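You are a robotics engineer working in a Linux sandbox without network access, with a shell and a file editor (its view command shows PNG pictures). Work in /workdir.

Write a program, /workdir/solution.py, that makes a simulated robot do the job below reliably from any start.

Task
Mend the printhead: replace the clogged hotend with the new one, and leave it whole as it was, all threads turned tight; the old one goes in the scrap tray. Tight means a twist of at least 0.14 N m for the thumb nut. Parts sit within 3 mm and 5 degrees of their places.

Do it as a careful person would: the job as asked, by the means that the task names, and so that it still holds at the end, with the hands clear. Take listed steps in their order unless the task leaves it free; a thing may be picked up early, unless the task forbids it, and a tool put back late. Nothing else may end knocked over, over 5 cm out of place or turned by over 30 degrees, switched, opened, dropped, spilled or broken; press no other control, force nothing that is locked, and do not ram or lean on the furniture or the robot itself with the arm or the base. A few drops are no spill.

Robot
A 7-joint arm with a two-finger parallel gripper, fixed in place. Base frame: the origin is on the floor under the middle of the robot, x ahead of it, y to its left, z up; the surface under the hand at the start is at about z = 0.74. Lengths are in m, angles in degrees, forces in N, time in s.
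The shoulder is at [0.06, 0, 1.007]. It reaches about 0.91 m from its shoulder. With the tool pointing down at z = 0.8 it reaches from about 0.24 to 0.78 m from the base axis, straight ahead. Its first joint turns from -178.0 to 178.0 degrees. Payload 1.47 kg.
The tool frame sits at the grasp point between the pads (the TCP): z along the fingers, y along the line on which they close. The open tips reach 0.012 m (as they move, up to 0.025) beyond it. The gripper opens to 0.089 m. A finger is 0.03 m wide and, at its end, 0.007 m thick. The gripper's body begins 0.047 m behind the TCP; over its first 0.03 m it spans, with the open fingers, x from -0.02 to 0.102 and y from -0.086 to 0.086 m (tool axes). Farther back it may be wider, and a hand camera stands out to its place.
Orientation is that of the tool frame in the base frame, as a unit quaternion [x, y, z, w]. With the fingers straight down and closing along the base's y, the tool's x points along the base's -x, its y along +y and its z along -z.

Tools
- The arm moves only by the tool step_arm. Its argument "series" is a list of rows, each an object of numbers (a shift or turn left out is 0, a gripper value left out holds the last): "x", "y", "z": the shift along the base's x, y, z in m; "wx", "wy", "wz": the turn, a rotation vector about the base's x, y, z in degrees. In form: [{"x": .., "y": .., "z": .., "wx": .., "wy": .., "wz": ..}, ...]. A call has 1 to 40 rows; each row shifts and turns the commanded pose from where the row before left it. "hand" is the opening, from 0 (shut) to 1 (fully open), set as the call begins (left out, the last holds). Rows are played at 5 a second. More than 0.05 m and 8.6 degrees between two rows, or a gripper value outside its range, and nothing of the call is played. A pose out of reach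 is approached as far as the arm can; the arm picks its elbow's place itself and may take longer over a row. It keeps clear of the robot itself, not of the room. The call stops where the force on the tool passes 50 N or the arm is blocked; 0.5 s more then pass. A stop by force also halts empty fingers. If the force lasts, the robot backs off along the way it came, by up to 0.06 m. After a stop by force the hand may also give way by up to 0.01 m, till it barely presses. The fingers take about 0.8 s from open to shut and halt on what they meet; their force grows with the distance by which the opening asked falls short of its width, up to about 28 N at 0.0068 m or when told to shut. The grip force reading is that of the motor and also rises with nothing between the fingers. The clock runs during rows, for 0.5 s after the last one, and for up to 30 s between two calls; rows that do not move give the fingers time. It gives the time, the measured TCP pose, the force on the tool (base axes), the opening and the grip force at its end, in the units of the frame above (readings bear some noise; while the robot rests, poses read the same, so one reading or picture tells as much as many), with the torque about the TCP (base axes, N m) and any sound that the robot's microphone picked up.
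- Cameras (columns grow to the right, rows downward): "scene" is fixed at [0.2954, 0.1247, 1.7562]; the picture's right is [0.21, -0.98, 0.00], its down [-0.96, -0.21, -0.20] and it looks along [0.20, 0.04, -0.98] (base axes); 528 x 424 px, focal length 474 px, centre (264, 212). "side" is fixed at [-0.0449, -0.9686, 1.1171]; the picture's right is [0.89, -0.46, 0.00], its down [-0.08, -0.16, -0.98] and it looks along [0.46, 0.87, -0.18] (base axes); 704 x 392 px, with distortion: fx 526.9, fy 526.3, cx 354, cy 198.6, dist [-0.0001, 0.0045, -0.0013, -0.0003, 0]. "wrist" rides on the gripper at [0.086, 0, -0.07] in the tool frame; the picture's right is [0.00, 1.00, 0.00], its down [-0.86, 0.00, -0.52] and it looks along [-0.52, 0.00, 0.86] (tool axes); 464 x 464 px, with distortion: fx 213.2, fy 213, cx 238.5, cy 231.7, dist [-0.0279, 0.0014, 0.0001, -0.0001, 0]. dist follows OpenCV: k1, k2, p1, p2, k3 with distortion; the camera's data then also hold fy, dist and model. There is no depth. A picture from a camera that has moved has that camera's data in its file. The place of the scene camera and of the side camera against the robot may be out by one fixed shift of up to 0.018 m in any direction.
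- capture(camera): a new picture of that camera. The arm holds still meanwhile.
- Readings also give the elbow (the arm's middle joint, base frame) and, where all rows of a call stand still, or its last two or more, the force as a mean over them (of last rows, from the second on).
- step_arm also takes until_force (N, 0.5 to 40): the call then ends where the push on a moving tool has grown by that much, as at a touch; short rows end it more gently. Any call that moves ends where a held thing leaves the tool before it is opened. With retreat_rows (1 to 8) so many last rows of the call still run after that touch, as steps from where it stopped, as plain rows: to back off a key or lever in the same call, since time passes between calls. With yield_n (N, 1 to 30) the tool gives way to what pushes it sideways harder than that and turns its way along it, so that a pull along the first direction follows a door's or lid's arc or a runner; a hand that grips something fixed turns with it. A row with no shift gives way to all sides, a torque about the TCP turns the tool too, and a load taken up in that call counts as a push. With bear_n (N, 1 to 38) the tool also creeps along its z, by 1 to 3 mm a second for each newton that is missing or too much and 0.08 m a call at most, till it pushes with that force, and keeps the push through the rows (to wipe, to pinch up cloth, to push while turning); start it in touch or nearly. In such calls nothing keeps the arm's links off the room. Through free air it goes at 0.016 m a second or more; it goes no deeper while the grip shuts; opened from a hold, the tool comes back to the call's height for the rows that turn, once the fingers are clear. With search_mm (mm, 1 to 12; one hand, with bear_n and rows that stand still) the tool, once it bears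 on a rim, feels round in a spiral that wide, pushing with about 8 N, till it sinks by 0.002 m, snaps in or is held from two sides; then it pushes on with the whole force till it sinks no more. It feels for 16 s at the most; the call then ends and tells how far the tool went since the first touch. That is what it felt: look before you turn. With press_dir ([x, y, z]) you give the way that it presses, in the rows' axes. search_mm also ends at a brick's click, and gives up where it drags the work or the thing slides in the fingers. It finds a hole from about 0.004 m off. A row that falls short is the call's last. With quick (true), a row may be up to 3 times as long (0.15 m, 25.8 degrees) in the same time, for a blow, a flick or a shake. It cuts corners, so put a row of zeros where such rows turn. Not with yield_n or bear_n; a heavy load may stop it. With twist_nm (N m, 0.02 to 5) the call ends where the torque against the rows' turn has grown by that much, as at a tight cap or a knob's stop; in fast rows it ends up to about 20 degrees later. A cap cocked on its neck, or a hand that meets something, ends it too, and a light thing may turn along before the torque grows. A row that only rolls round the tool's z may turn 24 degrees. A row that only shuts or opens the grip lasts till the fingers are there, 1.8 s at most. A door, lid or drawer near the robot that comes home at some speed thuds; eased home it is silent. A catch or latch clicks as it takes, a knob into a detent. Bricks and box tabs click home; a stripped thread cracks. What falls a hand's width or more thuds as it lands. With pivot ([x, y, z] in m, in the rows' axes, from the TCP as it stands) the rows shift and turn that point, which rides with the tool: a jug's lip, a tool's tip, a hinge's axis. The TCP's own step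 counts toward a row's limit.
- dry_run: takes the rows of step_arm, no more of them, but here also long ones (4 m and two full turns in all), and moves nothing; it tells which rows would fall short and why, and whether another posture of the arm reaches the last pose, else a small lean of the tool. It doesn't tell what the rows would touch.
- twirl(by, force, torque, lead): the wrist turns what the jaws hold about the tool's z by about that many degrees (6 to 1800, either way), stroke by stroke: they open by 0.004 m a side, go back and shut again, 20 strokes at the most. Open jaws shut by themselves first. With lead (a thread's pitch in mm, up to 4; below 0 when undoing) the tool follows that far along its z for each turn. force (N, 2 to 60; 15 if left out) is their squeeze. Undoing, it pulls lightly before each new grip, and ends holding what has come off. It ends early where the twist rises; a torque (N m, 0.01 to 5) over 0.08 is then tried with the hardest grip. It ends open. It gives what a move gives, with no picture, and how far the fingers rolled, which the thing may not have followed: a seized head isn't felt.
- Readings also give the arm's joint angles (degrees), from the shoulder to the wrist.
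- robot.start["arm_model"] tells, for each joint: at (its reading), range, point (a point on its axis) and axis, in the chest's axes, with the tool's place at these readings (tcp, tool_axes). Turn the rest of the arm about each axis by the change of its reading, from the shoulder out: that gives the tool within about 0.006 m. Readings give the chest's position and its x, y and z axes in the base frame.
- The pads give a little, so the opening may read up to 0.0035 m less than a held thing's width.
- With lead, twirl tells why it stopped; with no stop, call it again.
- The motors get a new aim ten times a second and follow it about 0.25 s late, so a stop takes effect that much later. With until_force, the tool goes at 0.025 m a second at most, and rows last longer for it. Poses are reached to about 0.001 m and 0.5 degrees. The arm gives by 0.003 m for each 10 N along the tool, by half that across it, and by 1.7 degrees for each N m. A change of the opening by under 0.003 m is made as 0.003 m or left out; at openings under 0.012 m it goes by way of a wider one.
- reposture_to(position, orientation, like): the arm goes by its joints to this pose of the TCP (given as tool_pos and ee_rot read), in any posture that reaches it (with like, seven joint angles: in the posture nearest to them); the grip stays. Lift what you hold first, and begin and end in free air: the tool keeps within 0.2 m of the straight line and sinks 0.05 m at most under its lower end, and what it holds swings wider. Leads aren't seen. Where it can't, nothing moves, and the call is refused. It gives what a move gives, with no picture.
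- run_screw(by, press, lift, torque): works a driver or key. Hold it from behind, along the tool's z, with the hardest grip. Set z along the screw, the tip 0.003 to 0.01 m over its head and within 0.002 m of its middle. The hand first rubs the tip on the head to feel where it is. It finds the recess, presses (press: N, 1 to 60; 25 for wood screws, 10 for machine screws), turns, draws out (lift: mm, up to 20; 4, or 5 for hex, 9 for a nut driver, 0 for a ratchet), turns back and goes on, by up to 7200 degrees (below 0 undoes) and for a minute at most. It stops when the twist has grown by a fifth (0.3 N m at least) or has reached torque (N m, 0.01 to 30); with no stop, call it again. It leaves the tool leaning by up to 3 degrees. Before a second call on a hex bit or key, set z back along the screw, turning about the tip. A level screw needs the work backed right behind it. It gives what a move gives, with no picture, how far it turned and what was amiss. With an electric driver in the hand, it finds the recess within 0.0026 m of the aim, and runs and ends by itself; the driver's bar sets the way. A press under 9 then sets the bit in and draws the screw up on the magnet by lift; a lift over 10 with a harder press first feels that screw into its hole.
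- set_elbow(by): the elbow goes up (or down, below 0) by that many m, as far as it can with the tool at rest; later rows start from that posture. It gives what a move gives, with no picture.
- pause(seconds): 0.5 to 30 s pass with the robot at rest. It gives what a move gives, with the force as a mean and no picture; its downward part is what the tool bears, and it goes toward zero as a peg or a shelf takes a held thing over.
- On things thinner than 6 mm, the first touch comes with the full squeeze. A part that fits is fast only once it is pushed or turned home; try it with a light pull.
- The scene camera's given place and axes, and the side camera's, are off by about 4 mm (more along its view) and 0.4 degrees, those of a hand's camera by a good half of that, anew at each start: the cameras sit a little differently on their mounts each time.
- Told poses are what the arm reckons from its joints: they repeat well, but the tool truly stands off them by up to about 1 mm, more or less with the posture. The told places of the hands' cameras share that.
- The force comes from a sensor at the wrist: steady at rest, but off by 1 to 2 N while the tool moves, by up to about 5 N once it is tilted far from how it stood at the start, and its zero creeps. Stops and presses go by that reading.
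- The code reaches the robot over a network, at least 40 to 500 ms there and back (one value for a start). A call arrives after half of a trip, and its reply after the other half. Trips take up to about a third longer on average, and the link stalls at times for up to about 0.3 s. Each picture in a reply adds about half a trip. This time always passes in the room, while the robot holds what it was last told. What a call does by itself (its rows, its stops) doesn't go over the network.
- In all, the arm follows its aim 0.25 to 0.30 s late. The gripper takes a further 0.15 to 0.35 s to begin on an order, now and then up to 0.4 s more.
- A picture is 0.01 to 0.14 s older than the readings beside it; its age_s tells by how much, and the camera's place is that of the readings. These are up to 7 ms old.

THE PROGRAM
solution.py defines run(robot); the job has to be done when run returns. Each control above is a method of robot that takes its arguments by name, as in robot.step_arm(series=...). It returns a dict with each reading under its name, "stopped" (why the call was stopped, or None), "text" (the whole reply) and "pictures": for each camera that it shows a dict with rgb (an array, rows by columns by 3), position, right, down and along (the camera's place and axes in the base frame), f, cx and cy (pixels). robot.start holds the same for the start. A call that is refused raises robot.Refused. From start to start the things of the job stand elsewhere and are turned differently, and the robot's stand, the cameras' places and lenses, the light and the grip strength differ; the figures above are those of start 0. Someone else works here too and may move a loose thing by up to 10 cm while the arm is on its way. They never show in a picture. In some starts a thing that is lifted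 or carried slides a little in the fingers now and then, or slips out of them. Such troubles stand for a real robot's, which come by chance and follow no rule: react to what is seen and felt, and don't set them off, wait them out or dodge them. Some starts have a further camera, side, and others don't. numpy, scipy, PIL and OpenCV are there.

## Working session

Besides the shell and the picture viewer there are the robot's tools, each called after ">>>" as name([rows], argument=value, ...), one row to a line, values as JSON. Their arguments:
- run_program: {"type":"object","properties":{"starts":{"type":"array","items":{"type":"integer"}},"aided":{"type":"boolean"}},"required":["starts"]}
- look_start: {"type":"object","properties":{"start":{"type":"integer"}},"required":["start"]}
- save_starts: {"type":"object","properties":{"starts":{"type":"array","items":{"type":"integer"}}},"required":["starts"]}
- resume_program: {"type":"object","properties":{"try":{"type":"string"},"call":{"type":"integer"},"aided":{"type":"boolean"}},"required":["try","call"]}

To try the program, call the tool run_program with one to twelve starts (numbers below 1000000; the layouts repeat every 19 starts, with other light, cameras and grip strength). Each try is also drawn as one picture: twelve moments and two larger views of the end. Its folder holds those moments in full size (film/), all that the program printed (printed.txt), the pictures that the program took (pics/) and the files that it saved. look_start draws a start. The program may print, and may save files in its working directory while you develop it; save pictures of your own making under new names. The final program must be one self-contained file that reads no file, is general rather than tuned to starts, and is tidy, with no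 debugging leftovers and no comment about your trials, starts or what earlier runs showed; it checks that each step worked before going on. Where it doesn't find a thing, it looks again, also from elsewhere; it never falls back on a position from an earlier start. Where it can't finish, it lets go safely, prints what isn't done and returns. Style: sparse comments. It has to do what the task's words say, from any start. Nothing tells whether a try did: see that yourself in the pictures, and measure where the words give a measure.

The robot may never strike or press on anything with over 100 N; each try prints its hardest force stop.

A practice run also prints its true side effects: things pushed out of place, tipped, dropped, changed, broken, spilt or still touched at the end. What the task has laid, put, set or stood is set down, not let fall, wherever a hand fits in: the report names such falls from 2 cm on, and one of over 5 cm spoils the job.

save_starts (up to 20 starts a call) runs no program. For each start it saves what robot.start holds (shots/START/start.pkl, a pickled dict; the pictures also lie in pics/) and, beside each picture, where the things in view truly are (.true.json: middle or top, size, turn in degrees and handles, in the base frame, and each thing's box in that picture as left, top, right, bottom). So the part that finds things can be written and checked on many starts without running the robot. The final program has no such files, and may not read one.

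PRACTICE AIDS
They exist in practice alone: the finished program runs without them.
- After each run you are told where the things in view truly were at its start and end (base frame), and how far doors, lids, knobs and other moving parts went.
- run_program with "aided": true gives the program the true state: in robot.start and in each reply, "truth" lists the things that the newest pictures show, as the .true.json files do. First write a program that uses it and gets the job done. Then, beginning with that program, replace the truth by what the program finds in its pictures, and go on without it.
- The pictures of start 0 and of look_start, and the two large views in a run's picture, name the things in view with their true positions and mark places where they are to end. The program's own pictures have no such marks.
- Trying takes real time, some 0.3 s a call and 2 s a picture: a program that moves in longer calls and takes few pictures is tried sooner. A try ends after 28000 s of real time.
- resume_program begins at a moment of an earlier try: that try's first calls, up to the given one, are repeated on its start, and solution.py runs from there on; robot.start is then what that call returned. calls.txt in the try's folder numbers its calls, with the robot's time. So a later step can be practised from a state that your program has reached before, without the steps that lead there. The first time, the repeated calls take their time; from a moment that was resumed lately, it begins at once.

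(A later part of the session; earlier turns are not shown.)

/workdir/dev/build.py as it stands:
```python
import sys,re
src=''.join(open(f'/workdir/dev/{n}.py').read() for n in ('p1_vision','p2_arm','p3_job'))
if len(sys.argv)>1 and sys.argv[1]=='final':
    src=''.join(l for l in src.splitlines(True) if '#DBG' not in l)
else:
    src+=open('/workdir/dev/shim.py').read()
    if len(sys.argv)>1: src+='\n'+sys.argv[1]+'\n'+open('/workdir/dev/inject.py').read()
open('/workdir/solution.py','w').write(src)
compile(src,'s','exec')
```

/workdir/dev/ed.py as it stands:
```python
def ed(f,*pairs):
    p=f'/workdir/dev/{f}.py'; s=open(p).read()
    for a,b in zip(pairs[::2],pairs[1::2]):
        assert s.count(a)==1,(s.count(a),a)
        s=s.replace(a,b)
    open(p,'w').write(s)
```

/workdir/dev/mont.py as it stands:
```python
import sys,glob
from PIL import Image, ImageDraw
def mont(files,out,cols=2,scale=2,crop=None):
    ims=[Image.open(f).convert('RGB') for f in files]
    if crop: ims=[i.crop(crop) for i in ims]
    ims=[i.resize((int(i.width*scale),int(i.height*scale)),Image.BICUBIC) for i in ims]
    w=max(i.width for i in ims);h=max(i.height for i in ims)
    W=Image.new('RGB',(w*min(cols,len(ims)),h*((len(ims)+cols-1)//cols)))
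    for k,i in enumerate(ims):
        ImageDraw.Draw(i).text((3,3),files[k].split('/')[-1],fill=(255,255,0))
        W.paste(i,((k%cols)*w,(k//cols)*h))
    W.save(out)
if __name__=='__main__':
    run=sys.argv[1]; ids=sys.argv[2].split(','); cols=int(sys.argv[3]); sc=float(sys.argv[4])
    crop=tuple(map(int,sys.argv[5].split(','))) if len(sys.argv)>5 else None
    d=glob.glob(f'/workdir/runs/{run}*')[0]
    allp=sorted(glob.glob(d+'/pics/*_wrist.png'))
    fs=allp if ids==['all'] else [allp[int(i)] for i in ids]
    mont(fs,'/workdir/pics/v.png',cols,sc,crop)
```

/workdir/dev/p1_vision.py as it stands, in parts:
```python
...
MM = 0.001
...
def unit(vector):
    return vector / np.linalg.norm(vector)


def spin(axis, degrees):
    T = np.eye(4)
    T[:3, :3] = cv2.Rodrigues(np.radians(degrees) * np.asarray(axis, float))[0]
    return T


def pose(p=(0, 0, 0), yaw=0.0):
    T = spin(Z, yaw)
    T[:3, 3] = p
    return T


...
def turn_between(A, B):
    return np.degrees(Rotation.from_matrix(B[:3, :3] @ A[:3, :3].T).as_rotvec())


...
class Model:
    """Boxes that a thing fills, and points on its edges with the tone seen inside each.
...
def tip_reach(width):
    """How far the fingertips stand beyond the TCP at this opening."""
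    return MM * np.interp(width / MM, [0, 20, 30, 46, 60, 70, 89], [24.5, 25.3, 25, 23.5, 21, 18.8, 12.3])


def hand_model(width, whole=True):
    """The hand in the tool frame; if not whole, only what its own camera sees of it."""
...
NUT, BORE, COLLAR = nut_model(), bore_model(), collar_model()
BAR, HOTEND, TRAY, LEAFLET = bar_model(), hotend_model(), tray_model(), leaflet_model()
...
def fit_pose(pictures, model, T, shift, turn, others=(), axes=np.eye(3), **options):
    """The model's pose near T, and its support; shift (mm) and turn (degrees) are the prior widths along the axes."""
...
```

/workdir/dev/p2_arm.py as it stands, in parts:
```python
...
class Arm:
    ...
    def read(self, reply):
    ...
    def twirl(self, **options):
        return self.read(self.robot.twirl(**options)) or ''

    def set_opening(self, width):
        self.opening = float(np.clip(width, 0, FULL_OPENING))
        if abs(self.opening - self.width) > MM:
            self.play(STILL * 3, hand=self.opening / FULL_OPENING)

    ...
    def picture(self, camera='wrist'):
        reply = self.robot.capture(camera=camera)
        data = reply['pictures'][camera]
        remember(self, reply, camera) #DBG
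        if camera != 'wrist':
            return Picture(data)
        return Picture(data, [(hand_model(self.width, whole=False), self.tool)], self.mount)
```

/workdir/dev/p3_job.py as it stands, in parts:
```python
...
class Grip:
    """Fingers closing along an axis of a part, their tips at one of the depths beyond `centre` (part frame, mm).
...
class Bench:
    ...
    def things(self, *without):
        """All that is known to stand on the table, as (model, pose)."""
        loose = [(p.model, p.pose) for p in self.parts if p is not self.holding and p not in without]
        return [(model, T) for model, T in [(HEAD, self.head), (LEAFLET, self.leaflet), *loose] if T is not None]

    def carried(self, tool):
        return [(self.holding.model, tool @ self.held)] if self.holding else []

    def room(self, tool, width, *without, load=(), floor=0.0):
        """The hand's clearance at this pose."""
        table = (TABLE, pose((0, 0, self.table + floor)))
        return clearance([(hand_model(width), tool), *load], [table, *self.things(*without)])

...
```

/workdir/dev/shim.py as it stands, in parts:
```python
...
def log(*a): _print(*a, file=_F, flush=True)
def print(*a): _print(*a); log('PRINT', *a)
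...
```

```bash
cd /workdir/dev; cp p1_vision.py p1_v30.bak; cp p2_arm.py p2_v30.bak; cp p3_job.py p3_v30.bak; cat > e8.py <<'E'
from ed import ed
ed('p1_vision',
'''"""Mend the printhead: take off cover, nut and bar, swap the hotend, and put it all back."""
''', '''"""Mend the printhead: take off cover, nut and bar, swap the hotend, and put it all back.

Things are found by fitting models of their edges to the pictures, and set down and seated by touch.
Poses are 4 x 4 matrices in the base frame. A step that fails is tried again after a fresh look."""
''',
"""    m = Model((-10, 10, -4, 4, -3, 7), (-4, 4, -10, 10, -3, 7), (-7.2, 7.2, -7.2, 7.2, -3, 7), (-5.5, 5.5, -5.5, 5.5, -7, -3),
              blob=('dark', (0, 0, 2), 7))
""", """    m = Model((-10, 10, -4, 4, -3, 7), (-4, 4, -10, 10, -3, 7), (-7.2, 7.2, -7.2, 7.2, -3, 7),
              (-5.5, 5.5, -5.5, 5.5, -7, -3), blob=('dark', (0, 0, 2), 7))
""",
"""        self.lens = np.array([[data['f'], 0, data['cx'] - 0.5], [0, data.get('fy', data['f']), data['cy'] - 0.5], [0, 0, 1]])
""", """        fx, fy = data['f'], data.get('fy', data['f'])
        self.lens = np.array([[fx, 0, data['cx'] - 0.5], [0, fy, data['cy'] - 0.5], [0, 0, 1]])
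""")
ed('p2_arm',
"""        for first in range(0, len(rows), 40):
            stopped = self.read(self.robot.step_arm(series=rows[first:first + 40], **options))
""", """        for k in range(0, len(rows), 40):
            stopped = self.read(self.robot.step_arm(series=rows[k:k + 40], **options))
""",
"""        rows = [dict(zip(('x', 'y', 'z', 'wx', 'wy', 'wz'), map(float, [*(B - A)[:3, 3], *(turn_between(A, B) * turn)])))
                for A, B in zip(poses, poses[1:])]
""", """        changes = [np.append((B - A)[:3, 3], turn_between(A, B) * turn) for A, B in zip(poses, poses[1:])]
        rows = [dict(zip(('x', 'y', 'z', 'wx', 'wy', 'wz'), change.tolist())) for change in changes]
""")
ed('p3_job',
"""                cost = self.cost + 8 * abs(closing[2]) + abs(lean) / 10 + abs(offset) / 5 + 0.6 * (self.depths[0] - depth)
                yield cost, frame @ spin(Y, lean) @ pose((offset * MM, 0, depth * MM - tip_reach(self.width))), down
""", """                cost = 8 * abs(closing[2]) + abs(lean) / 10 + abs(offset) / 5 + 0.6 * (self.depths[0] - depth)
                tool = frame @ spin(Y, lean) @ pose((offset * MM, 0, depth * MM - tip_reach(self.width)))
                yield self.cost + cost, tool, down
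""",
"""    by_its_rim = [Grip(turn[:3, 0], 19.8, (6.5, 4, 2, 0), (0, 0, 2), (0, -5, 5, -9, 9), fits=True) for turn in turns[:12]]
""", """    by_its_rim = [Grip(T[:3, 0], 19.8, (6.5, 4, 2, 0), (0, 0, 2), (0, -5, 5, -9, 9), fits=True) for T in turns[:12]]
""",
"""        for twist, lift, behind, side in itertools.product(range(-150, 151, 50), (0, 0.04, 0.1), (0.1, 0.45, 0.8), (0, -0.45, 0.45)):
""", """        stances = itertools.product(range(-150, 151, 50), (0, 0.04, 0.1), (0.1, 0.45, 0.8), (0, -0.45, 0.45))
        for twist, lift, behind, side in stances:
""",
"""            fresh = min([0.8, *(np.linalg.norm(unit(eye - middle) - unit(p.eye - middle)) for p in earlier)])
            cost = 8 * np.linalg.norm(eye - middle) - 5 * shown - 2.5 * fresh - 5 * min(0.6, unit(eye - middle) @ facing)
""", """            sight = unit(eye - middle)
            fresh = min([0.8, *(np.linalg.norm(sight - unit(p.eye - middle)) for p in earlier)])
            cost = 8 * np.linalg.norm(eye - middle) - 5 * shown - 2.5 * fresh - 5 * min(0.6, sight @ facing)
""",
"""                way = [(hand_model(opening), pose(-down * s) @ tool @ pose((0, shift * MM, 0))) for s in (0, 0.02, 0.04)]
""", """                shifted = tool @ pose((0, shift * MM, 0))
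                way = [(hand_model(opening), pose(-down * s) @ shifted) for s in (0, 0.02, 0.04)]
""",
"""        spare = next((s for s in (14 * MM, 9 * MM) if self.room(arm.tool, self.grip_width + s, floor=-0.01) > 0), 6 * MM)
        self.holding = None
        arm.set_opening(self.grip_width + spare)
""", """        widths = self.grip_width + MM * np.array([14, 9, 6])
        opening = next((width for width in widths if self.room(arm.tool, width, floor=-0.01) > 0), widths[-1])
        self.holding = None
        arm.set_opening(opening)
""",
"""        T, borne = fit_pose([self.arm.picture()], TRAY, self.tray.pose, (4, 4, 0), (0, 0, 3), self.carried(self.arm.tool))
""", """        picture = self.arm.picture()
        T, borne = fit_pose([picture], TRAY, self.tray.pose, (4, 4, 0), (0, 0, 3), self.carried(self.arm.tool))
""",
"""        part.pose, borne = fit_pose([self.arm.picture()], part.model, part.pose, (3, 3, 2), (4, 4, 4), self.things(part))
""", """        picture = self.arm.picture()
        part.pose, borne = fit_pose([picture], part.model, part.pose, (3, 3, 2), (4, 4, 4), self.things(part))
""",
"""        nut.pose, borne = fit_pose([arm.picture()], NUT, self.head @ nut.home, (0.7, 0.7, 3), (0, 0, 0), self.things(nut))
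        log('  check nut', tight, round(borne, 2)) #DBG
""", """        nut.pose, _ = fit_pose([arm.picture()], NUT, self.head @ nut.home, (0.7, 0.7, 3), (0, 0, 0), self.things(nut))
        log('  check nut', tight, round(_, 2)) #DBG
""",
"""        except Trouble as trouble:
            print(f'Stopped, as {trouble}. Not done: {"; ".join(step[0] for step in steps)}.')
""", """        except Exception as trouble:
            print(f'Stopped: {trouble}. Not done: {"; ".join(step[0] for step in steps)}.')
""")
E
python3 e8.py; python3 build.py final;  awk 'length>120{print FNR": "$0}' /workdir/solution.py; python3 - <<'E'
import ast,re
src=open('/workdir/solution.py').read(); t=ast.parse(src)
names=[n.name for n in ast.walk(t) if isinstance(n,(ast.FunctionDef,ast.ClassDef))]+[x.id for n in t.body if isinstance(n,ast.Assign) for tt in n.targets for x in ast.walk(tt) if isinstance(x,ast.Name)]
for n in set(names):
    if len(re.findall(r'\b'+n+r'\b',src))<2: print('unused',n)
for a in set(re.findall(r'self\.(\w+)',src)):
    if len(re.findall(r'\.'+a+r'\b',src))<2 and 'def '+a not in src: print('attr',a)
E
```

```text
(no output)
```

>>> run_program(starts=[3100,3101,3102,3103,3104,3105,3106,3107,3108,3109,3110,3111], aided=false)

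```text
start 3100: the program ran to its end; ended at 1104 s after 335 calls; force stops 0; side effects: none; picture: runs/031_start3100/film.png
truly, at the start (base frame, m): new hotend middle [0.641, 0.361, 0.748], turned 176.0 degrees; head cover middle [0.64, 0.176, 0.792], turned -90.0 degrees; clogged hotend middle [0.64, 0.165, 0.778], turned -90.0 degrees; scrap tray top [0.67, -0.1, 0.744], turned 90.0 degrees
truly, at the end (base frame, m): new hotend middle [0.64, 0.165, 0.778], turned -90.0 degrees; head cover middle [0.64, 0.176, 0.792], turned -90.0 degrees; clogged hotend middle [0.666, -0.089, 0.752], turned 111.0 degrees; scrap tray top [0.67, -0.1, 0.744], turned 90.0 degrees; leaflet middle [0.872, 0.238, 0.873], turned -83.0 degrees; small pad middle [0.63, 0.44, 0.742], turned -90.0 degrees; scrap tray middle [0.67, -0.1, 0.751], turned -90.0 degrees
Trying again: the grip on the thumb nut failed.
The printhead is mended.

start 3101: the program ran to its end; ended at 1065 s after 292 calls; force stops 0; side effects: none; picture: runs/031_start3101/film.png
truly, at the start (base frame, m): new hotend middle [0.753, 0.209, 0.752], turned -65.0 degrees; head cover middle [0.69, 0.176, 0.792], turned -90.0 degrees; clogged hotend middle [0.69, 0.165, 0.778], turned -90.0 degrees; scrap tray top [0.72, -0.1, 0.744], turned 90.0 degrees; scrap tray middle [0.72, -0.1, 0.751], turned -90.0 degrees
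truly, at the end (base frame, m): new hotend middle [0.69, 0.165, 0.778], turned -90.0 degrees; head cover middle [0.69, 0.176, 0.792], turned -90.0 degrees; clogged hotend middle [0.717, -0.089, 0.752], turned 112.0 degrees; scrap tray top [0.72, -0.1, 0.744], turned 90.0 degrees; leaflet middle [0.983, 0.128, 0.873], turned -87.0 degrees; small pad middle [0.68, 0.44, 0.742], turned -90.0 degrees; scrap tray middle [0.72, -0.1, 0.751], turned -90.0 degrees
Trying again: the grip on the thumb nut failed.
The printhead is mended.

start 3102: the program ran to its end; ended at 800 s after 243 calls; force stops 0; side effects: none; picture: runs/031_start3102/film.png
truly, at the start (base frame, m): new hotend middle [0.714, 0.245, 0.748], turned 35.0 degrees; head cover middle [0.64, 0.076, 0.792], turned -90.0 degrees; clogged hotend middle [0.64, 0.065, 0.778], turned -90.0 degrees; scrap tray top [0.67, -0.2, 0.744], turned 90.0 degrees; small pad middle [0.63, 0.34, 0.742], turned -90.0 degrees
truly, at the end (base frame, m): new hotend middle [0.64, 0.065, 0.778], turned -90.0 degrees; head cover middle [0.64, 0.076, 0.792], turned -90.0 degrees; clogged hotend middle [0.668, -0.188, 0.752], turned 103.0 degrees; scrap tray top [0.67, -0.2, 0.744], turned 90.0 degrees; leaflet middle [0.899, 0.023, 0.873], turned -77.0 degrees; small pad middle [0.63, 0.34, 0.742], turned -90.0 degrees; scrap tray middle [0.67, -0.2, 0.751], turned -90.0 degrees
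The printhead is mended.

start 3103: the program ran to its end; ended at 953 s after 277 calls; force stops 0; side effects: none; picture: runs/031_start3103/film.png
truly, at the start (base frame, m): new hotend middle [0.65, 0.173, 0.752], turned -75.0 degrees; head cover middle [0.59, 0.176, 0.792], turned -90.0 degrees; clogged hotend middle [0.59, 0.165, 0.778], turned -90.0 degrees; scrap tray top [0.62, -0.1, 0.744], turned 90.0 degrees; scrap tray middle [0.62, -0.1, 0.751], turned -90.0 degrees
truly, at the end (base frame, m): new hotend middle [0.59, 0.165, 0.778], turned -91.0 degrees; head cover middle [0.59, 0.176, 0.792], turned -90.0 degrees; clogged hotend middle [0.615, -0.09, 0.752], turned 109.0 degrees; scrap tray top [0.62, -0.1, 0.744], turned 90.0 degrees; leaflet middle [0.875, 0.17, 0.873], turned -83.0 degrees; small pad middle [0.58, 0.44, 0.742], turned -90.0 degrees; scrap tray middle [0.62, -0.1, 0.751], turned -90.0 degrees
The printhead is mended.

start 3104: the program ran to its end; ended at 845 s after 265 calls; force stops 0; side effects: none; picture: runs/031_start3104/film.png
truly, at the start (base frame, m): new hotend middle [0.495, 0.355, 0.748], turned -161.0 degrees; head cover middle [0.59, 0.226, 0.792], turned -90.0 degrees; clogged hotend middle [0.59, 0.215, 0.778], turned -90.0 degrees; scrap tray top [0.62, -0.05, 0.744], turned 90.0 degrees; small pad middle [0.58, 0.49, 0.742], turned -90.0 degrees
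truly, at the end (base frame, m): new hotend middle [0.59, 0.215, 0.778], turned -90.0 degrees; head cover middle [0.59, 0.226, 0.792], turned -90.0 degrees; clogged hotend middle [0.616, -0.04, 0.752], turned 115.0 degrees; scrap tray top [0.62, -0.05, 0.744], turned 90.0 degrees; leaflet middle [0.824, 0.123, 0.873], turned -96.0 degrees; small pad middle [0.58, 0.49, 0.742], turned -90.0 degrees; scrap tray middle [0.62, -0.05, 0.751], turned -90.0 degrees
Trying again: the new hotend slipped out of the fingers.
The printhead is mended.

start 3105: the program ran to its end; ended at 782 s after 242 calls; force stops 0; side effects: none; picture: runs/031_start3105/film.png
truly, at the start (base frame, m): new hotend middle [0.572, 0.467, 0.748], turned 31.0 degrees; head cover middle [0.64, 0.126, 0.792], turned -90.0 degrees; clogged hotend middle [0.64, 0.115, 0.778], turned -90.0 degrees; scrap tray top [0.67, -0.15, 0.744], turned 90.0 degrees
truly, at the end (base frame, m): new hotend middle [0.64, 0.115, 0.778], turned -90.0 degrees; head cover middle [0.64, 0.126, 0.792], turned -90.0 degrees; clogged hotend middle [0.666, -0.14, 0.752], turned 105.0 degrees; scrap tray top [0.67, -0.15, 0.744], turned 90.0 degrees; leaflet middle [0.866, 0.248, 0.873], turned -88.0 degrees; small pad middle [0.63, 0.39, 0.742], turned -90.0 degrees; scrap tray middle [0.67, -0.15, 0.751], turned -90.0 degrees
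The printhead is mended.

start 3106: the program ran to its end; ended at 874 s after 275 calls; force stops 0; side effects: none; picture: runs/031_start3106/film.png
truly, at the start (base frame, m): new hotend middle [0.585, 0.275, 0.753], turned -132.0 degrees; head cover middle [0.59, 0.076, 0.792], turned -90.0 degrees; clogged hotend middle [0.59, 0.065, 0.778], turned -90.0 degrees; scrap tray top [0.62, -0.2, 0.744], turned 90.0 degrees; scrap tray middle [0.62, -0.2, 0.751], turned -90.0 degrees; small pad middle [0.574, 0.318, 0.742], turned -97.0 degrees; leaflet middle [0.828, -0.006, 0.873], turned -99.0 degrees
truly, at the end (base frame, m): new hotend middle [0.59, 0.065, 0.778], turned -90.0 degrees; head cover middle [0.59, 0.076, 0.792], turned -90.0 degrees; clogged hotend middle [0.616, -0.189, 0.752], turned 116.0 degrees; scrap tray top [0.62, -0.2, 0.744], turned 90.0 degrees; leaflet middle [0.828, -0.006, 0.873], turned -99.0 degrees; small pad middle [0.574, 0.318, 0.742], turned -97.0 degrees; scrap tray middle [0.62, -0.2, 0.751], turned -90.0 degrees
Trying again: the grip on the clamp bar failed.
The printhead is mended.

start 3107: the program ran to its end; ended at 810 s after 260 calls; force stops 0; side effects: none; picture: runs/031_start3107/film.png
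truly, at the start (base frame, m): new hotend middle [0.702, 0.027, 0.748], turned 66.0 degrees; head cover middle [0.59, 0.126, 0.792], turned -90.0 degrees; clogged hotend middle [0.59, 0.115, 0.778], turned -90.0 degrees; scrap tray top [0.62, -0.15, 0.744], turned 90.0 degrees; small pad middle [0.58, 0.39, 0.742], turned -90.0 degrees; scrap tray middle [0.62, -0.15, 0.751], turned -90.0 degrees
truly, at the end (base frame, m): new hotend middle [0.59, 0.115, 0.778], turned -90.0 degrees; head cover middle [0.59, 0.126, 0.792], turned -90.0 degrees; clogged hotend middle [0.617, -0.14, 0.752], turned 106.0 degrees; scrap tray top [0.62, -0.15, 0.744], turned 90.0 degrees; leaflet middle [0.887, 0.111, 0.873], turned -84.0 degrees; small pad middle [0.58, 0.39, 0.742], turned -90.0 degrees; scrap tray middle [0.62, -0.15, 0.751], turned -90.0 degrees
The printhead is mended.

start 3108: the program ran to its end; ended at 895 s after 253 calls; force stops 0; side effects: none; picture: runs/031_start3108/film.png
truly, at the start (base frame, m): new hotend middle [0.533, 0.184, 0.752], turned -121.0 degrees; head cover middle [0.59, 0.076, 0.792], turned -90.0 degrees; clogged hotend middle [0.59, 0.065, 0.778], turned -90.0 degrees; scrap tray top [0.62, -0.2, 0.744], turned 90.0 degrees; small pad middle [0.58, 0.34, 0.742], turned -90.0 degrees
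truly, at the end (base frame, m): new hotend middle [0.59, 0.065, 0.778], turned -90.0 degrees; head cover middle [0.59, 0.076, 0.792], turned -90.0 degrees; clogged hotend middle [0.615, -0.191, 0.752], turned 115.0 degrees; scrap tray top [0.62, -0.2, 0.744], turned 90.0 degrees; leaflet middle [0.809, 0.081, 0.873], turned -97.0 degrees; small pad middle [0.58, 0.34, 0.742], turned -90.0 degrees; scrap tray middle [0.62, -0.2, 0.751], turned -90.0 degrees
The printhead is mended.

start 3109: the program ran to its end; ended at 801 s after 242 calls; force stops 0; side effects: none; picture: runs/031_start3109/film.png
truly, at the start (base frame, m): new hotend middle [0.577, 0.302, 0.748], turned 75.0 degrees; head cover middle [0.64, 0.126, 0.792], turned -90.0 degrees; clogged hotend middle [0.64, 0.115, 0.778], turned -90.0 degrees; scrap tray top [0.67, -0.15, 0.744], turned 90.0 degrees; scrap tray middle [0.67, -0.15, 0.751], turned -90.0 degrees
truly, at the end (base frame, m): new hotend middle [0.64, 0.115, 0.778], turned -90.0 degrees; head cover middle [0.64, 0.126, 0.792], turned -90.0 degrees; clogged hotend middle [0.667, -0.142, 0.752], turned 106.0 degrees; scrap tray top [0.67, -0.15, 0.744], turned 90.0 degrees; leaflet middle [0.874, 0.145, 0.873], turned -90.0 degrees; small pad middle [0.63, 0.39, 0.742], turned -90.0 degrees; scrap tray middle [0.67, -0.15, 0.751], turned -90.0 degrees
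The printhead is mended.

start 3110: the program ran to its end; ended at 885 s after 240 calls; force stops 0; side effects: none; picture: runs/031_start3110/film.png
truly, at the start (base frame, m): new hotend middle [0.673, 0.392, 0.748], turned -147.0 degrees; head cover middle [0.64, 0.226, 0.792], turned -90.0 degrees; clogged hotend middle [0.64, 0.215, 0.778], turned -90.0 degrees; scrap tray top [0.67, -0.05, 0.744], turned 90.0 degrees
truly, at the end (base frame, m): new hotend middle [0.64, 0.215, 0.778], turned -90.0 degrees; head cover middle [0.64, 0.226, 0.792], turned -90.0 degrees; clogged hotend middle [0.666, -0.04, 0.752], turned 115.0 degrees; scrap tray top [0.67, -0.05, 0.744], turned 90.0 degrees; leaflet middle [0.889, 0.287, 0.873], turned -79.0 degrees; small pad middle [0.63, 0.49, 0.742], turned -90.0 degrees; scrap tray middle [0.67, -0.05, 0.751], turned -90.0 degrees
The printhead is mended.

start 3111: the program ran to its end; ended at 839 s after 246 calls; force stops 0; side effects: none; picture: runs/031_start3111/film.png
truly, at the start (base frame, m): new hotend middle [0.73, 0.191, 0.748], turned -65.0 degrees; head cover middle [0.64, 0.026, 0.792], turned -90.0 degrees; clogged hotend middle [0.64, 0.015, 0.778], turned -90.0 degrees; scrap tray top [0.67, -0.25, 0.744], turned 90.0 degrees
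truly, at the end (base frame, m): new hotend middle [0.64, 0.015, 0.778], turned -90.0 degrees; head cover middle [0.64, 0.026, 0.792], turned -90.0 degrees; clogged hotend middle [0.673, -0.26, 0.752], turned -68.0 degrees; scrap tray top [0.67, -0.25, 0.744], turned 90.0 degrees; leaflet middle [0.915, 0.067, 0.873], turned -92.0 degrees; small pad middle [0.63, 0.29, 0.742], turned -90.0 degrees; scrap tray middle [0.67, -0.25, 0.751], turned -90.0 degrees
The printhead is mended.
```

```bash
cd /workdir/runs/031_start3100; ls; head -5 calls.txt | cut -c1-300; grep -n "twirl" calls.txt | cut -c1-260; ls pics | tr '\n' ' '
```

```text
calls.txt
film
film.png
pics
printed.txt
solution.py
1 3.6 s reposture_to
2 14.9 s step_arm
3 15.1 s capture
4 23.1 s step_arm
5 23.3 s capture
61:61 212.3 s twirl
62:62 287.9 s twirl
63:63 333.1 s twirl
191:191 598.3 s twirl
192:192 600.6 s twirl
193:193 602.8 s twirl
194:194 605.1 s twirl
195:195 607.4 s twirl
196:196 609.6 s twirl
291:291 915.5 s twirl
292:292 975.3 s twirl
293:293 1009.8 s twirl
295:295 1022.9 s twirl
000_scene.json 000_scene.png 000_side.json 000_side.png 000_wrist.json 000_wrist.png 004_wrist.json 004_wrist.png 007_wrist.json 007_wrist.png 010_wrist.json 010_wrist.png 012_wrist.json 012_wrist.png 021_scene.json 021_scene.png 024_wrist.json 024_wrist.png 026_wrist.json 026_wrist.png 029_wrist.json 029_wrist.png 030_scene.json 030_scene.png 033_wrist.json 033_wrist.png 035_wrist.json 035_wrist.png 038_wrist.json 038_wrist.png 041_wrist.json 041_wrist.png 043_wrist.json 043_wrist.png 055_wrist.json 055_wrist.png 059_wrist.json 059_wrist.png 064_wrist.json 064_wrist.png 068_wrist.json 068_wrist.png 086_wrist.json 086_wrist.png 089_wrist.json 089_wrist.png 094_wrist.json 094_wrist.png 097_wrist.json 097_wrist.png 108_wrist.json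 108_wrist.png 111_wrist.json 111_wrist.png 116_wrist.json 116_wrist.png 123_wrist.json 123_wrist.png 125_wrist.json 125_wrist.png 128_wrist.json 128_wrist.png 132_wrist.json 132_wrist.png 135_wrist.json 135_wrist.png 137_wrist.json 137_wrist.png 139_wrist.json 139_wrist.png 142_wrist.json 142_wrist.png 152_wrist.json 152_wrist.png 154_wrist.json 154_wrist.png 161_wrist.json 161_wrist.png 164_wrist.json 164_wrist.png 166_wrist.json 166_wrist.png 168_wrist.json 168_wrist.png 171_wrist.json 171_wrist.png 179_wrist.json 179_wrist.png 181_wrist.json 181_wrist.png 191_wrist.json 191_wrist.png 194_wrist.json 194_wrist.png 196_wrist.json 196_wrist.png 198_wrist.json 198_wrist.png 200_wrist.json 200_wrist.png 211_wrist.json 211_wrist.png 213_wrist.json 213_wrist.png 228_wrist.json 228_wrist.png 230_wrist.json 230_wrist.png 233_wrist.json 233_wrist.png 248_wrist.json 248_wrist.png 250_wrist.json 250_wrist.png 252_wrist.json 252_wrist.png 255_wrist.json 255_wrist.png 257_wrist.json 257_wrist.png 259_wrist.json 259_wrist.png 261_wrist.json 261_wrist.png 262_scene.json 262_scene.png 264_wrist.json 264_wrist.png 266_wrist.json 266_wrist.png 268_wrist.json 268_wrist.png 270_wrist.json 270_wrist.png 272_wrist.json 272_wrist.png 274_wrist.json 274_wrist.png 276_wrist.json 276_wrist.png 279_wrist.json 279_wrist.png 289_wrist.json 289_wrist.png 291_wrist.json 291_wrist.png 294_wrist.json 294_wrist.png 299_wrist.json 299_wrist.png 302_wrist.json 302_wrist.png 304_wrist.json 304_wrist.png 306_wrist.json 306_wrist.png 316_wrist.json 316_wrist.png 318_wrist.json 318_wrist.png 333_wrist.json 333_wrist.png 337_wrist.json 337_wrist.png 339_wrist.json 339_wrist.png 341_wrist.json 341_wrist.png 343_wrist.json 343_wrist.png 345_wrist.json 345_wrist.png 347_wrist.json 347_wrist.png 355_wrist.json 355_wrist.png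 357_wrist.json 357_wrist.png 369_wrist.json 369_wrist.png 
```

```bash
cd /workdir/dev; sed -n 178,215p /workdir/runs/031_start3100/calls.txt | tr '\n' ';'; echo; grep -n twirl /workdir/runs/031_start3101/calls.txt; python3 - <<'E'
from mont import mont
mont([f'/workdir/runs/031_start3100/pics/{n:03d}_wrist.png' for n in (200,211,213,228,230,233,248,250,252)],'/workdir/pics/v.png',3,1.1)
E
```

```text
178 560.8 s step_arm;179 562.5 s step_arm;180 564.5 s step_arm;181 566.3 s step_arm;182 566.5 s capture;183 569.8 s step_arm;184 570.0 s capture;185 571.6 s step_arm;186 572.6 s step_arm;187 573.6 s step_arm;188 574.5 s step_arm;189 575.5 s step_arm;190 577.5 s step_arm;191 598.3 s twirl;192 600.6 s twirl;193 602.8 s twirl;194 605.1 s twirl;195 607.4 s twirl;196 609.6 s twirl;197 611.4 s step_arm;198 611.6 s capture;199 614.5 s step_arm;200 614.8 s capture;201 617.8 s step_arm;202 620.5 s step_arm;203 620.7 s capture;204 623.0 s step_arm;205 624.6 s step_arm;206 625.6 s step_arm;207 626.6 s step_arm;208 627.5 s step_arm;209 628.5 s step_arm;210 630.5 s step_arm;211 632.6 s step_arm;212 634.0 s step_arm;213 636.0 s step_arm;214 638.1 s step_arm;215 640.5 s step_arm;
61:61 239.7 s twirl
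62:62 315.6 s twirl
63:63 361.3 s twirl
250:250 864.3 s twirl
251:251 934.9 s twirl
252:252 958.2 s twirl
254:254 972.0 s twirl
```

View /workdir/pics/v.png

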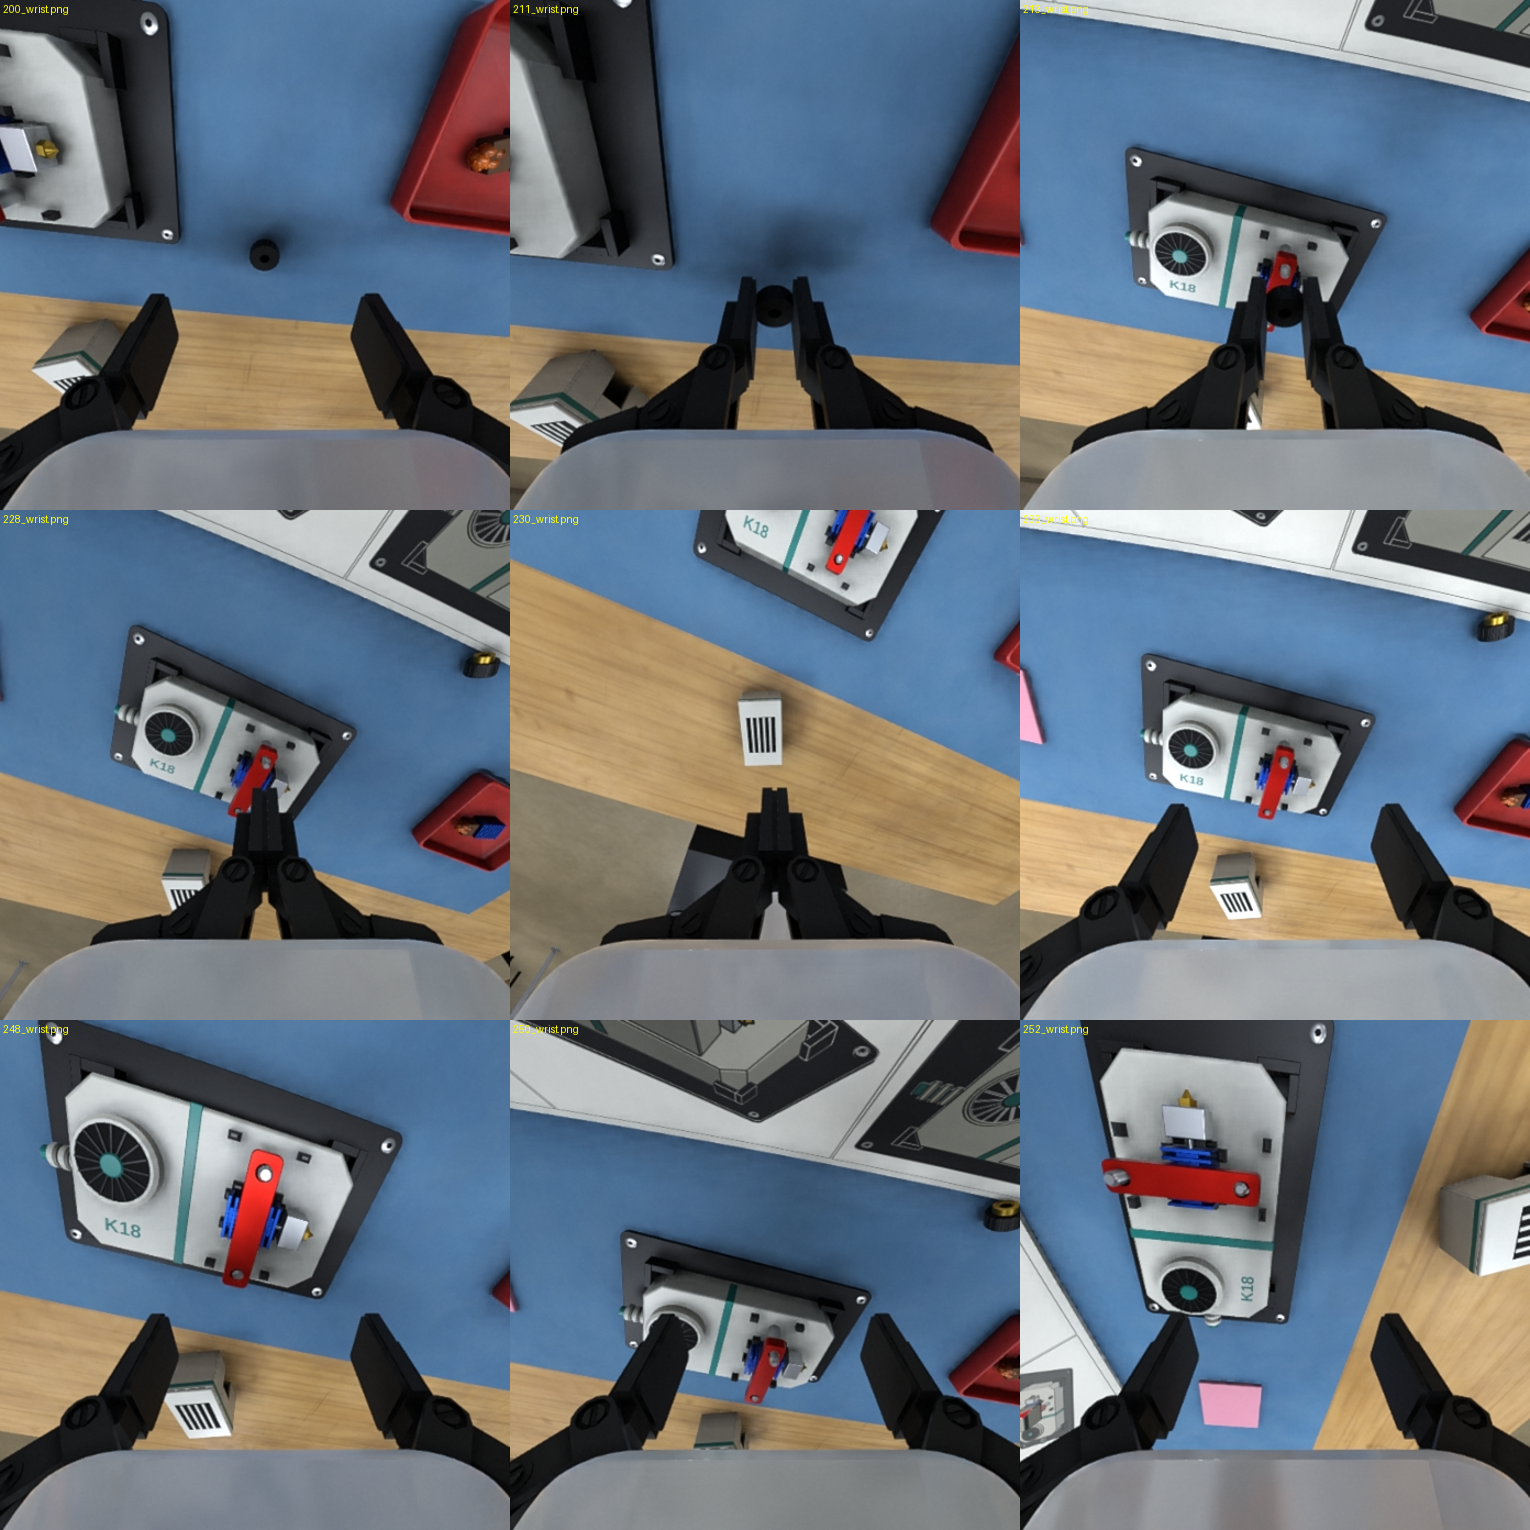

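```bash
cd /workdir; cat > solution.py <<'E'
def show(r, tag):
    print('---', tag); print(r['text'][:900])
    for t in r.get('truth', []):
        if t['name'] in ('thumb nut', 'clamp bar'): print(t)
def run(robot):
    show(robot.start, 'start')
    show(robot.capture(camera='wrist'), 'pic')
    r = robot.twirl(by=1800, force=20, lead=1.0, torque=0.24); show(r, 'twirl')
    show(robot.capture(camera='wrist'), 'pic')
E
```

```text
(no output)
```

>>> resume_program(try="031_start3100", call=190, aided=true)

```text
start 3100: the program ran to its end; ended at 599 s after 3 calls; force stops 0; side effects: none; picture: runs/032_start3100/film.png
truly, at the start (base frame, m): new hotend middle [0.641, 0.361, 0.748], turned 176.0 degrees; head cover middle [0.64, 0.176, 0.792], turned -90.0 degrees; clogged hotend middle [0.64, 0.165, 0.778], turned -90.0 degrees; scrap tray top [0.67, -0.1, 0.744], turned 90.0 degrees
truly, at the end (base frame, m): new hotend middle [0.64, 0.165, 0.778], turned -90.0 degrees; clamp bar middle [0.639, 0.177, 0.79], turned -90.0 degrees; thumb nut middle [0.604, -0.004, 0.75], turned -58.0 degrees; head cover middle [0.445, 0.176, 0.761], turned -66.0 degrees; clogged hotend middle [0.666, -0.088, 0.752], turned 111.0 degrees; scrap tray top [0.67, -0.1, 0.744], turned 90.0 degrees; leaflet middle [0.872, 0.238, 0.873], turned -83.0 degrees; small pad middle [0.63, 0.44, 0.742], turned -90.0 degrees; scrap tray middle [0.67, -0.1, 0.751], turned -90.0 degrees
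--- start
t: 577.5
tool_pos: [0.6652, 0.1759, 0.8261]
ee_rot: [0.991, 0.131, 0.001, 0.004]
force: [0.9, -0.3, -2.0]
wrist_torque: [0.01, -0.09, 0.01]
grip_width: 0.0194
grip_force: 28.2
joint angles: [4.2, 40.6, 16.2, 84.4, -13.1, 56.8, 8.9]
elbow: [0.287, 0.0307, 1.1969]
joints allow a turn about the tool's z of: [190.0, -200.0]
chest position: [0.0001, -0.0001, 1.007]
chest axes: [[1.0, 0.0, -0.0001], [0.0, 1.0, 0.0], [0.0001, 0.0, 1.0]]
stopped in row 7: the force on the tool changed by as much as was asked; the commanded pose now lies on the row's line, as far along as the tool got
--- pic
taken
{'name': 'clamp bar', 'centre': [0.64, 0.177, 0.79], 'size': [0.014, 0.068, 0.008], 'yaw': -90.0, 'tilt': 0, 'foot_top_z': [0.786, 0.794]}
{'name': 'thumb nut', 'centre': [0.666, 0.176, 0.807], 'size': [0.02, 0.02, 0.014], 'yaw': -92.0, 'tilt': 0, 'foot_top_z': [0.8, 0.814]}
--- twirl
t: 598.3
tool_pos: [0.6654, 0.1741, 0.8259]
ee_rot: [0.976, 0.216, 0.0, 0.004]
force: [0.1, -0.4, 1.4]
mean force: [-0.12, -0.07, 1.44]
wrist_torque: [-0.06, -0.05, 0.0]
grip_width: 0.0
grip_force: 22.6
joint angles: [4.8, 40.5, 15.2, 84.3, -12.4, 56.9, -1.6]
elbow: [0.2868, 0.0329, 1.1971]
chest position: [0.0, -0.0001, 1.007]
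chest axes: [[1.0, 0.0, 0.0], [0.0, 1.0, 0.0], [0.0, 0.0, 1.0]]
fingers rolled: 170.0
strokes: 2
stopped: the grip shut on nothing
{'name': 'clamp bar', 'centre': [0.639, 0.177, 0.79], 'size': [0.014, 0.068, 0.008], 'yaw': -90.0, 'tilt': 0, 'foot_top_z': [0.786, 0.794]}
{'name': 'thumb nut', 'centre': [0.604, -0.004, 0.75], 'size': [0.02, 0.02, 0.014], 'yaw': -58.0, 'tilt': 90, 'foot_top_z': [0.739, 0.762]}
--- pic
taken
{'name': 'clamp bar', 'centre': [0.639, 0.177, 0.79], 'size': [0.014, 0.068, 0.008], 'yaw': -90.0, 'tilt': 0, 'foot_top_z': [0.786, 0.794]}
{'name': 'thumb nut', 'centre': [0.604, -0.004, 0.75], 'size': [0.02, 0.02, 0.014], 'yaw': -58.0, 'tilt': 90, 'foot_top_z': [0.739, 0.762]}
```

```bash
cd /workdir; cat > solution.py <<'E'
def show(r, tag):
    print('---', tag, {k: r.get(k) for k in ('t','tool_pos','force','wrist_torque','grip_width','stopped')}, r['text'].split('chest axes')[-1].split('\n')[1:])
def pic(robot):
    r = robot.capture(camera='wrist')
    for t in r.get('truth', []):
        if t['name'] in ('thumb nut',): print('    ', t)
def run(robot):
    for k in range(8):
        show(robot.step_arm(series=[{'wz': -20.0, 'z': -20/360*0.001}]), 'roll'); pic(robot)
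    show(robot.step_arm(series=[{'x': 0.0}]*3, hand=0.028/0.089), 'open'); pic(robot)
    show(robot.step_arm(series=[{'wz': 20.0}]*8), 'back'); pic(robot)
    show(robot.step_arm(series=[{'x': 0.0}]*3, hand=0), 'shut'); pic(robot)
E
```

```text
(no output)
```

>>> resume_program(try="031_start3100", call=190, aided=true)

```text
start 3100: the program ran to its end; ended at 596 s after 22 calls; force stops 0; side effects: ph nut is still touched; picture: runs/033_start3100/film.png
truly, at the start (base frame, m): new hotend middle [0.641, 0.361, 0.748], turned 176.0 degrees; head cover middle [0.64, 0.176, 0.792], turned -90.0 degrees; clogged hotend middle [0.64, 0.165, 0.778], turned -90.0 degrees; scrap tray top [0.67, -0.1, 0.744], turned 90.0 degrees
truly, at the end (base frame, m): new hotend middle [0.64, 0.165, 0.778], turned -90.0 degrees; clamp bar middle [0.64, 0.177, 0.79], turned -90.0 degrees; thumb nut middle [0.666, 0.176, 0.806], turned 109.0 degrees; head cover middle [0.445, 0.176, 0.761], turned -66.0 degrees; clogged hotend middle [0.666, -0.088, 0.752], turned 111.0 degrees; scrap tray top [0.67, -0.1, 0.744], turned 90.0 degrees; leaflet middle [0.872, 0.238, 0.873], turned -83.0 degrees; small pad middle [0.63, 0.44, 0.742], turned -90.0 degrees; scrap tray middle [0.67, -0.1, 0.751], turned -90.0 degrees
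.799, 0.813]}
--- roll {'t': 582.4, 'tool_pos': [0.6656, 0.1764, 0.8258], 'force': [1.3, -1.9, -2.9], 'wrist_torque': [-0.08, -0.1, 0.03], 'grip_width': 0.0191, 'stopped': None} []
     {'name': 'thumb nut', 'centre': [0.666, 0.176, 0.806], 'size': [0.02, 0.02, 0.014], 'yaw': -171.0, 'tilt': 0, 'foot_top_z': [0.799, 0.813]}
--- roll {'t': 583.7, 'tool_pos': [0.6657, 0.1763, 0.8257], 'force': [4.0, -1.5, -3.2], 'wrist_torque': [-0.01, -0.07, 0.01], 'grip_width': 0.0191, 'stopped': None} []
     {'name': 'thumb nut', 'centre': [0.666, 0.176, 0.806], 'size': [0.02, 0.02, 0.014], 'yaw': 168.0, 'tilt': 0, 'foot_top_z': [0.799, 0.813]}
--- roll {'t': 584.9, 'tool_pos': [0.666, 0.1762, 0.8256], 'force': [4.1, -1.5, -3.6], 'wrist_torque': [-0.05, 0.06, 0.02], 'grip_width': 0.0191, 'stopped': None} []
     {'name': 'thumb nut', 'centre': [0.666, 0.176, 0.806], 'size': [0.02, 0.02, 0.014], 'yaw': 148.0, 'tilt': 0, 'foot_top_z': [0.799, 0.813]}
--- roll {'t': 586.2, 'tool_pos': [0.6661, 0.1761, 0.8256], 'force': [4.3, -1.6, -3.8], 'wrist_torque': [-0.01, -0.03, 0.04], 'grip_width': 0.0191, 'stopped': None} []
     {'name': 'thumb nut', 'centre': [0.666, 0.176, 0.806], 'size': [0.02, 0.02, 0.014], 'yaw': 128.0, 'tilt': 0, 'foot_top_z': [0.799, 0.813]}
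--- roll {'t': 587.5, 'tool_pos': [0.6661, 0.1759, 0.8255], 'force': [3.4, -2.2, -3.5], 'wrist_torque': [-0.01, -0.07, 0.02], 'grip_width': 0.0191, 'stopped': None} []
     {'name': 'thumb nut', 'centre': [0.666, 0.176, 0.806], 'size': [0.02, 0.02, 0.014], 'yaw': 109.0, 'tilt': 0, 'foot_top_z': [0.799, 0.813]}
--- open {'t': 590.6, 'tool_pos': [0.6661, 0.1759, 0.8255], 'force': [0.0, 0.1, 0.3], 'wrist_torque': [-0.01, -0.01, 0.01], 'grip_width': 0.0284, 'stopped': None} []
     {'name': 'thumb nut', 'centre': [0.666, 0.176, 0.806], 'size': [0.02, 0.02, 0.014], 'yaw': 109.0, 'tilt': 0, 'foot_top_z': [0.799, 0.813]}
--- back {'t': 593.3, 'tool_pos': [0.6654, 0.1773, 0.8262], 'force': [-0.5, 0.1, 0.0], 'wrist_torque': [0.0, -0.08, 0.0], 'grip_width': 0.0284, 'stopped': None} []
     {'name': 'thumb nut', 'centre': [0.666, 0.176, 0.806], 'size': [0.02, 0.02, 0.014], 'yaw': 109.0, 'tilt': 0, 'foot_top_z': [0.799, 0.813]}
--- shut {'t': 595.6, 'tool_pos': [0.6657, 0.176, 0.8262], 'force': [-0.1, -1.4, 0.4], 'wrist_torque': [-0.02, -0.08, 0.0], 'grip_width': 0.0202, 'stopped': None} []
     {'name': 'thumb nut', 'centre': [0.666, 0.176, 0.806], 'size': [0.02, 0.02, 0.014], 'yaw': 109.0, 'tilt': 0, 'foot_top_z': [0.799, 0.813]}
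```

```bash
cd /workdir; cat > solution.py <<'E'
def show(r, tag):
    print('---', tag, {k: r.get(k) for k in ('t','tool_pos','force','wrist_torque','grip_width')}, r['text'].split('chest axes')[-1].split('\n')[1:])
def pic(robot):
    r = robot.capture(camera='wrist')
    for t in r.get('truth', []):
        if t['name'] in ('thumb nut',): print('    ', t['centre'], t['yaw'], t['tilt'])
def run(robot):
    for by in (165, 165, 165):
        show(robot.twirl(by=by, force=20, lead=1.0, torque=0.24), 'twirl'); pic(robot)
E
ls /workdir/runs/032_start3100/film; cat /workdir/runs/032_start3100/calls.txt | tail -5
```

```text
00_0s.png
01_29s.png
02_48s.png
03_76s.png
04_97s.png
05_119s.png
06_134s.png
07_288s.png
08_372s.png
09_446s.png
10_526s.png
11_599s.png
189 575.5 s step_arm
190 577.5 s step_arm
191 577.7 s capture
192 598.3 s twirl
193 598.6 s capture
```

>>> resume_program(try="031_start3100", call=190, aided=true)

```text
start 3100: the program ran to its end; ended at 592 s after 6 calls; force stops 0; side effects: none; picture: runs/034_start3100/film.png
truly, at the start (base frame, m): new hotend middle [0.641, 0.361, 0.748], turned 176.0 degrees; head cover middle [0.64, 0.176, 0.792], turned -90.0 degrees; clogged hotend middle [0.64, 0.165, 0.778], turned -90.0 degrees; scrap tray top [0.67, -0.1, 0.744], turned 90.0 degrees
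truly, at the end (base frame, m): new hotend middle [0.64, 0.165, 0.778], turned -90.0 degrees; clamp bar middle [0.64, 0.177, 0.79], turned -90.0 degrees; thumb nut middle [0.711, 0.111, 0.75], turned 15.0 degrees; head cover middle [0.445, 0.176, 0.761], turned -66.0 degrees; clogged hotend middle [0.666, -0.088, 0.752], turned 111.0 degrees; scrap tray top [0.67, -0.1, 0.744], turned 90.0 degrees; leaflet middle [0.872, 0.238, 0.873], turned -83.0 degrees; small pad middle [0.63, 0.44, 0.742], turned -90.0 degrees; scrap tray middle [0.67, -0.1, 0.751], turned -90.0 degrees
--- twirl {'t': 585.9, 'tool_pos': [0.6599, 0.176, 0.8282], 'force': [-0.2, 0.3, -0.4], 'wrist_torque': [-0.04, -0.03, 0.01], 'grip_width': 0.0292} ['fingers rolled: 165.0', 'strokes: 2']
     [0.719, 0.114, 0.75] 17.0 90
--- twirl {'t': 589.1, 'tool_pos': [0.6599, 0.1761, 0.8282], 'force': [-0.1, 0.3, -0.4], 'wrist_torque': [-0.03, -0.01, 0.01], 'grip_width': 0.0} ['fingers rolled: 0.0', 'strokes: 0', 'stopped: the jaws are shut, and hold nothing']
     [0.711, 0.111, 0.75] 15.0 90
--- twirl {'t': 591.7, 'tool_pos': [0.6599, 0.1761, 0.8282], 'force': [-0.2, 0.3, -0.3], 'wrist_torque': [-0.04, -0.02, 0.01], 'grip_width': 0.0} ['fingers rolled: 0.0', 'strokes: 0', 'stopped: the jaws are shut, and hold nothing']
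     [0.711, 0.111, 0.75] 15.0 90
```

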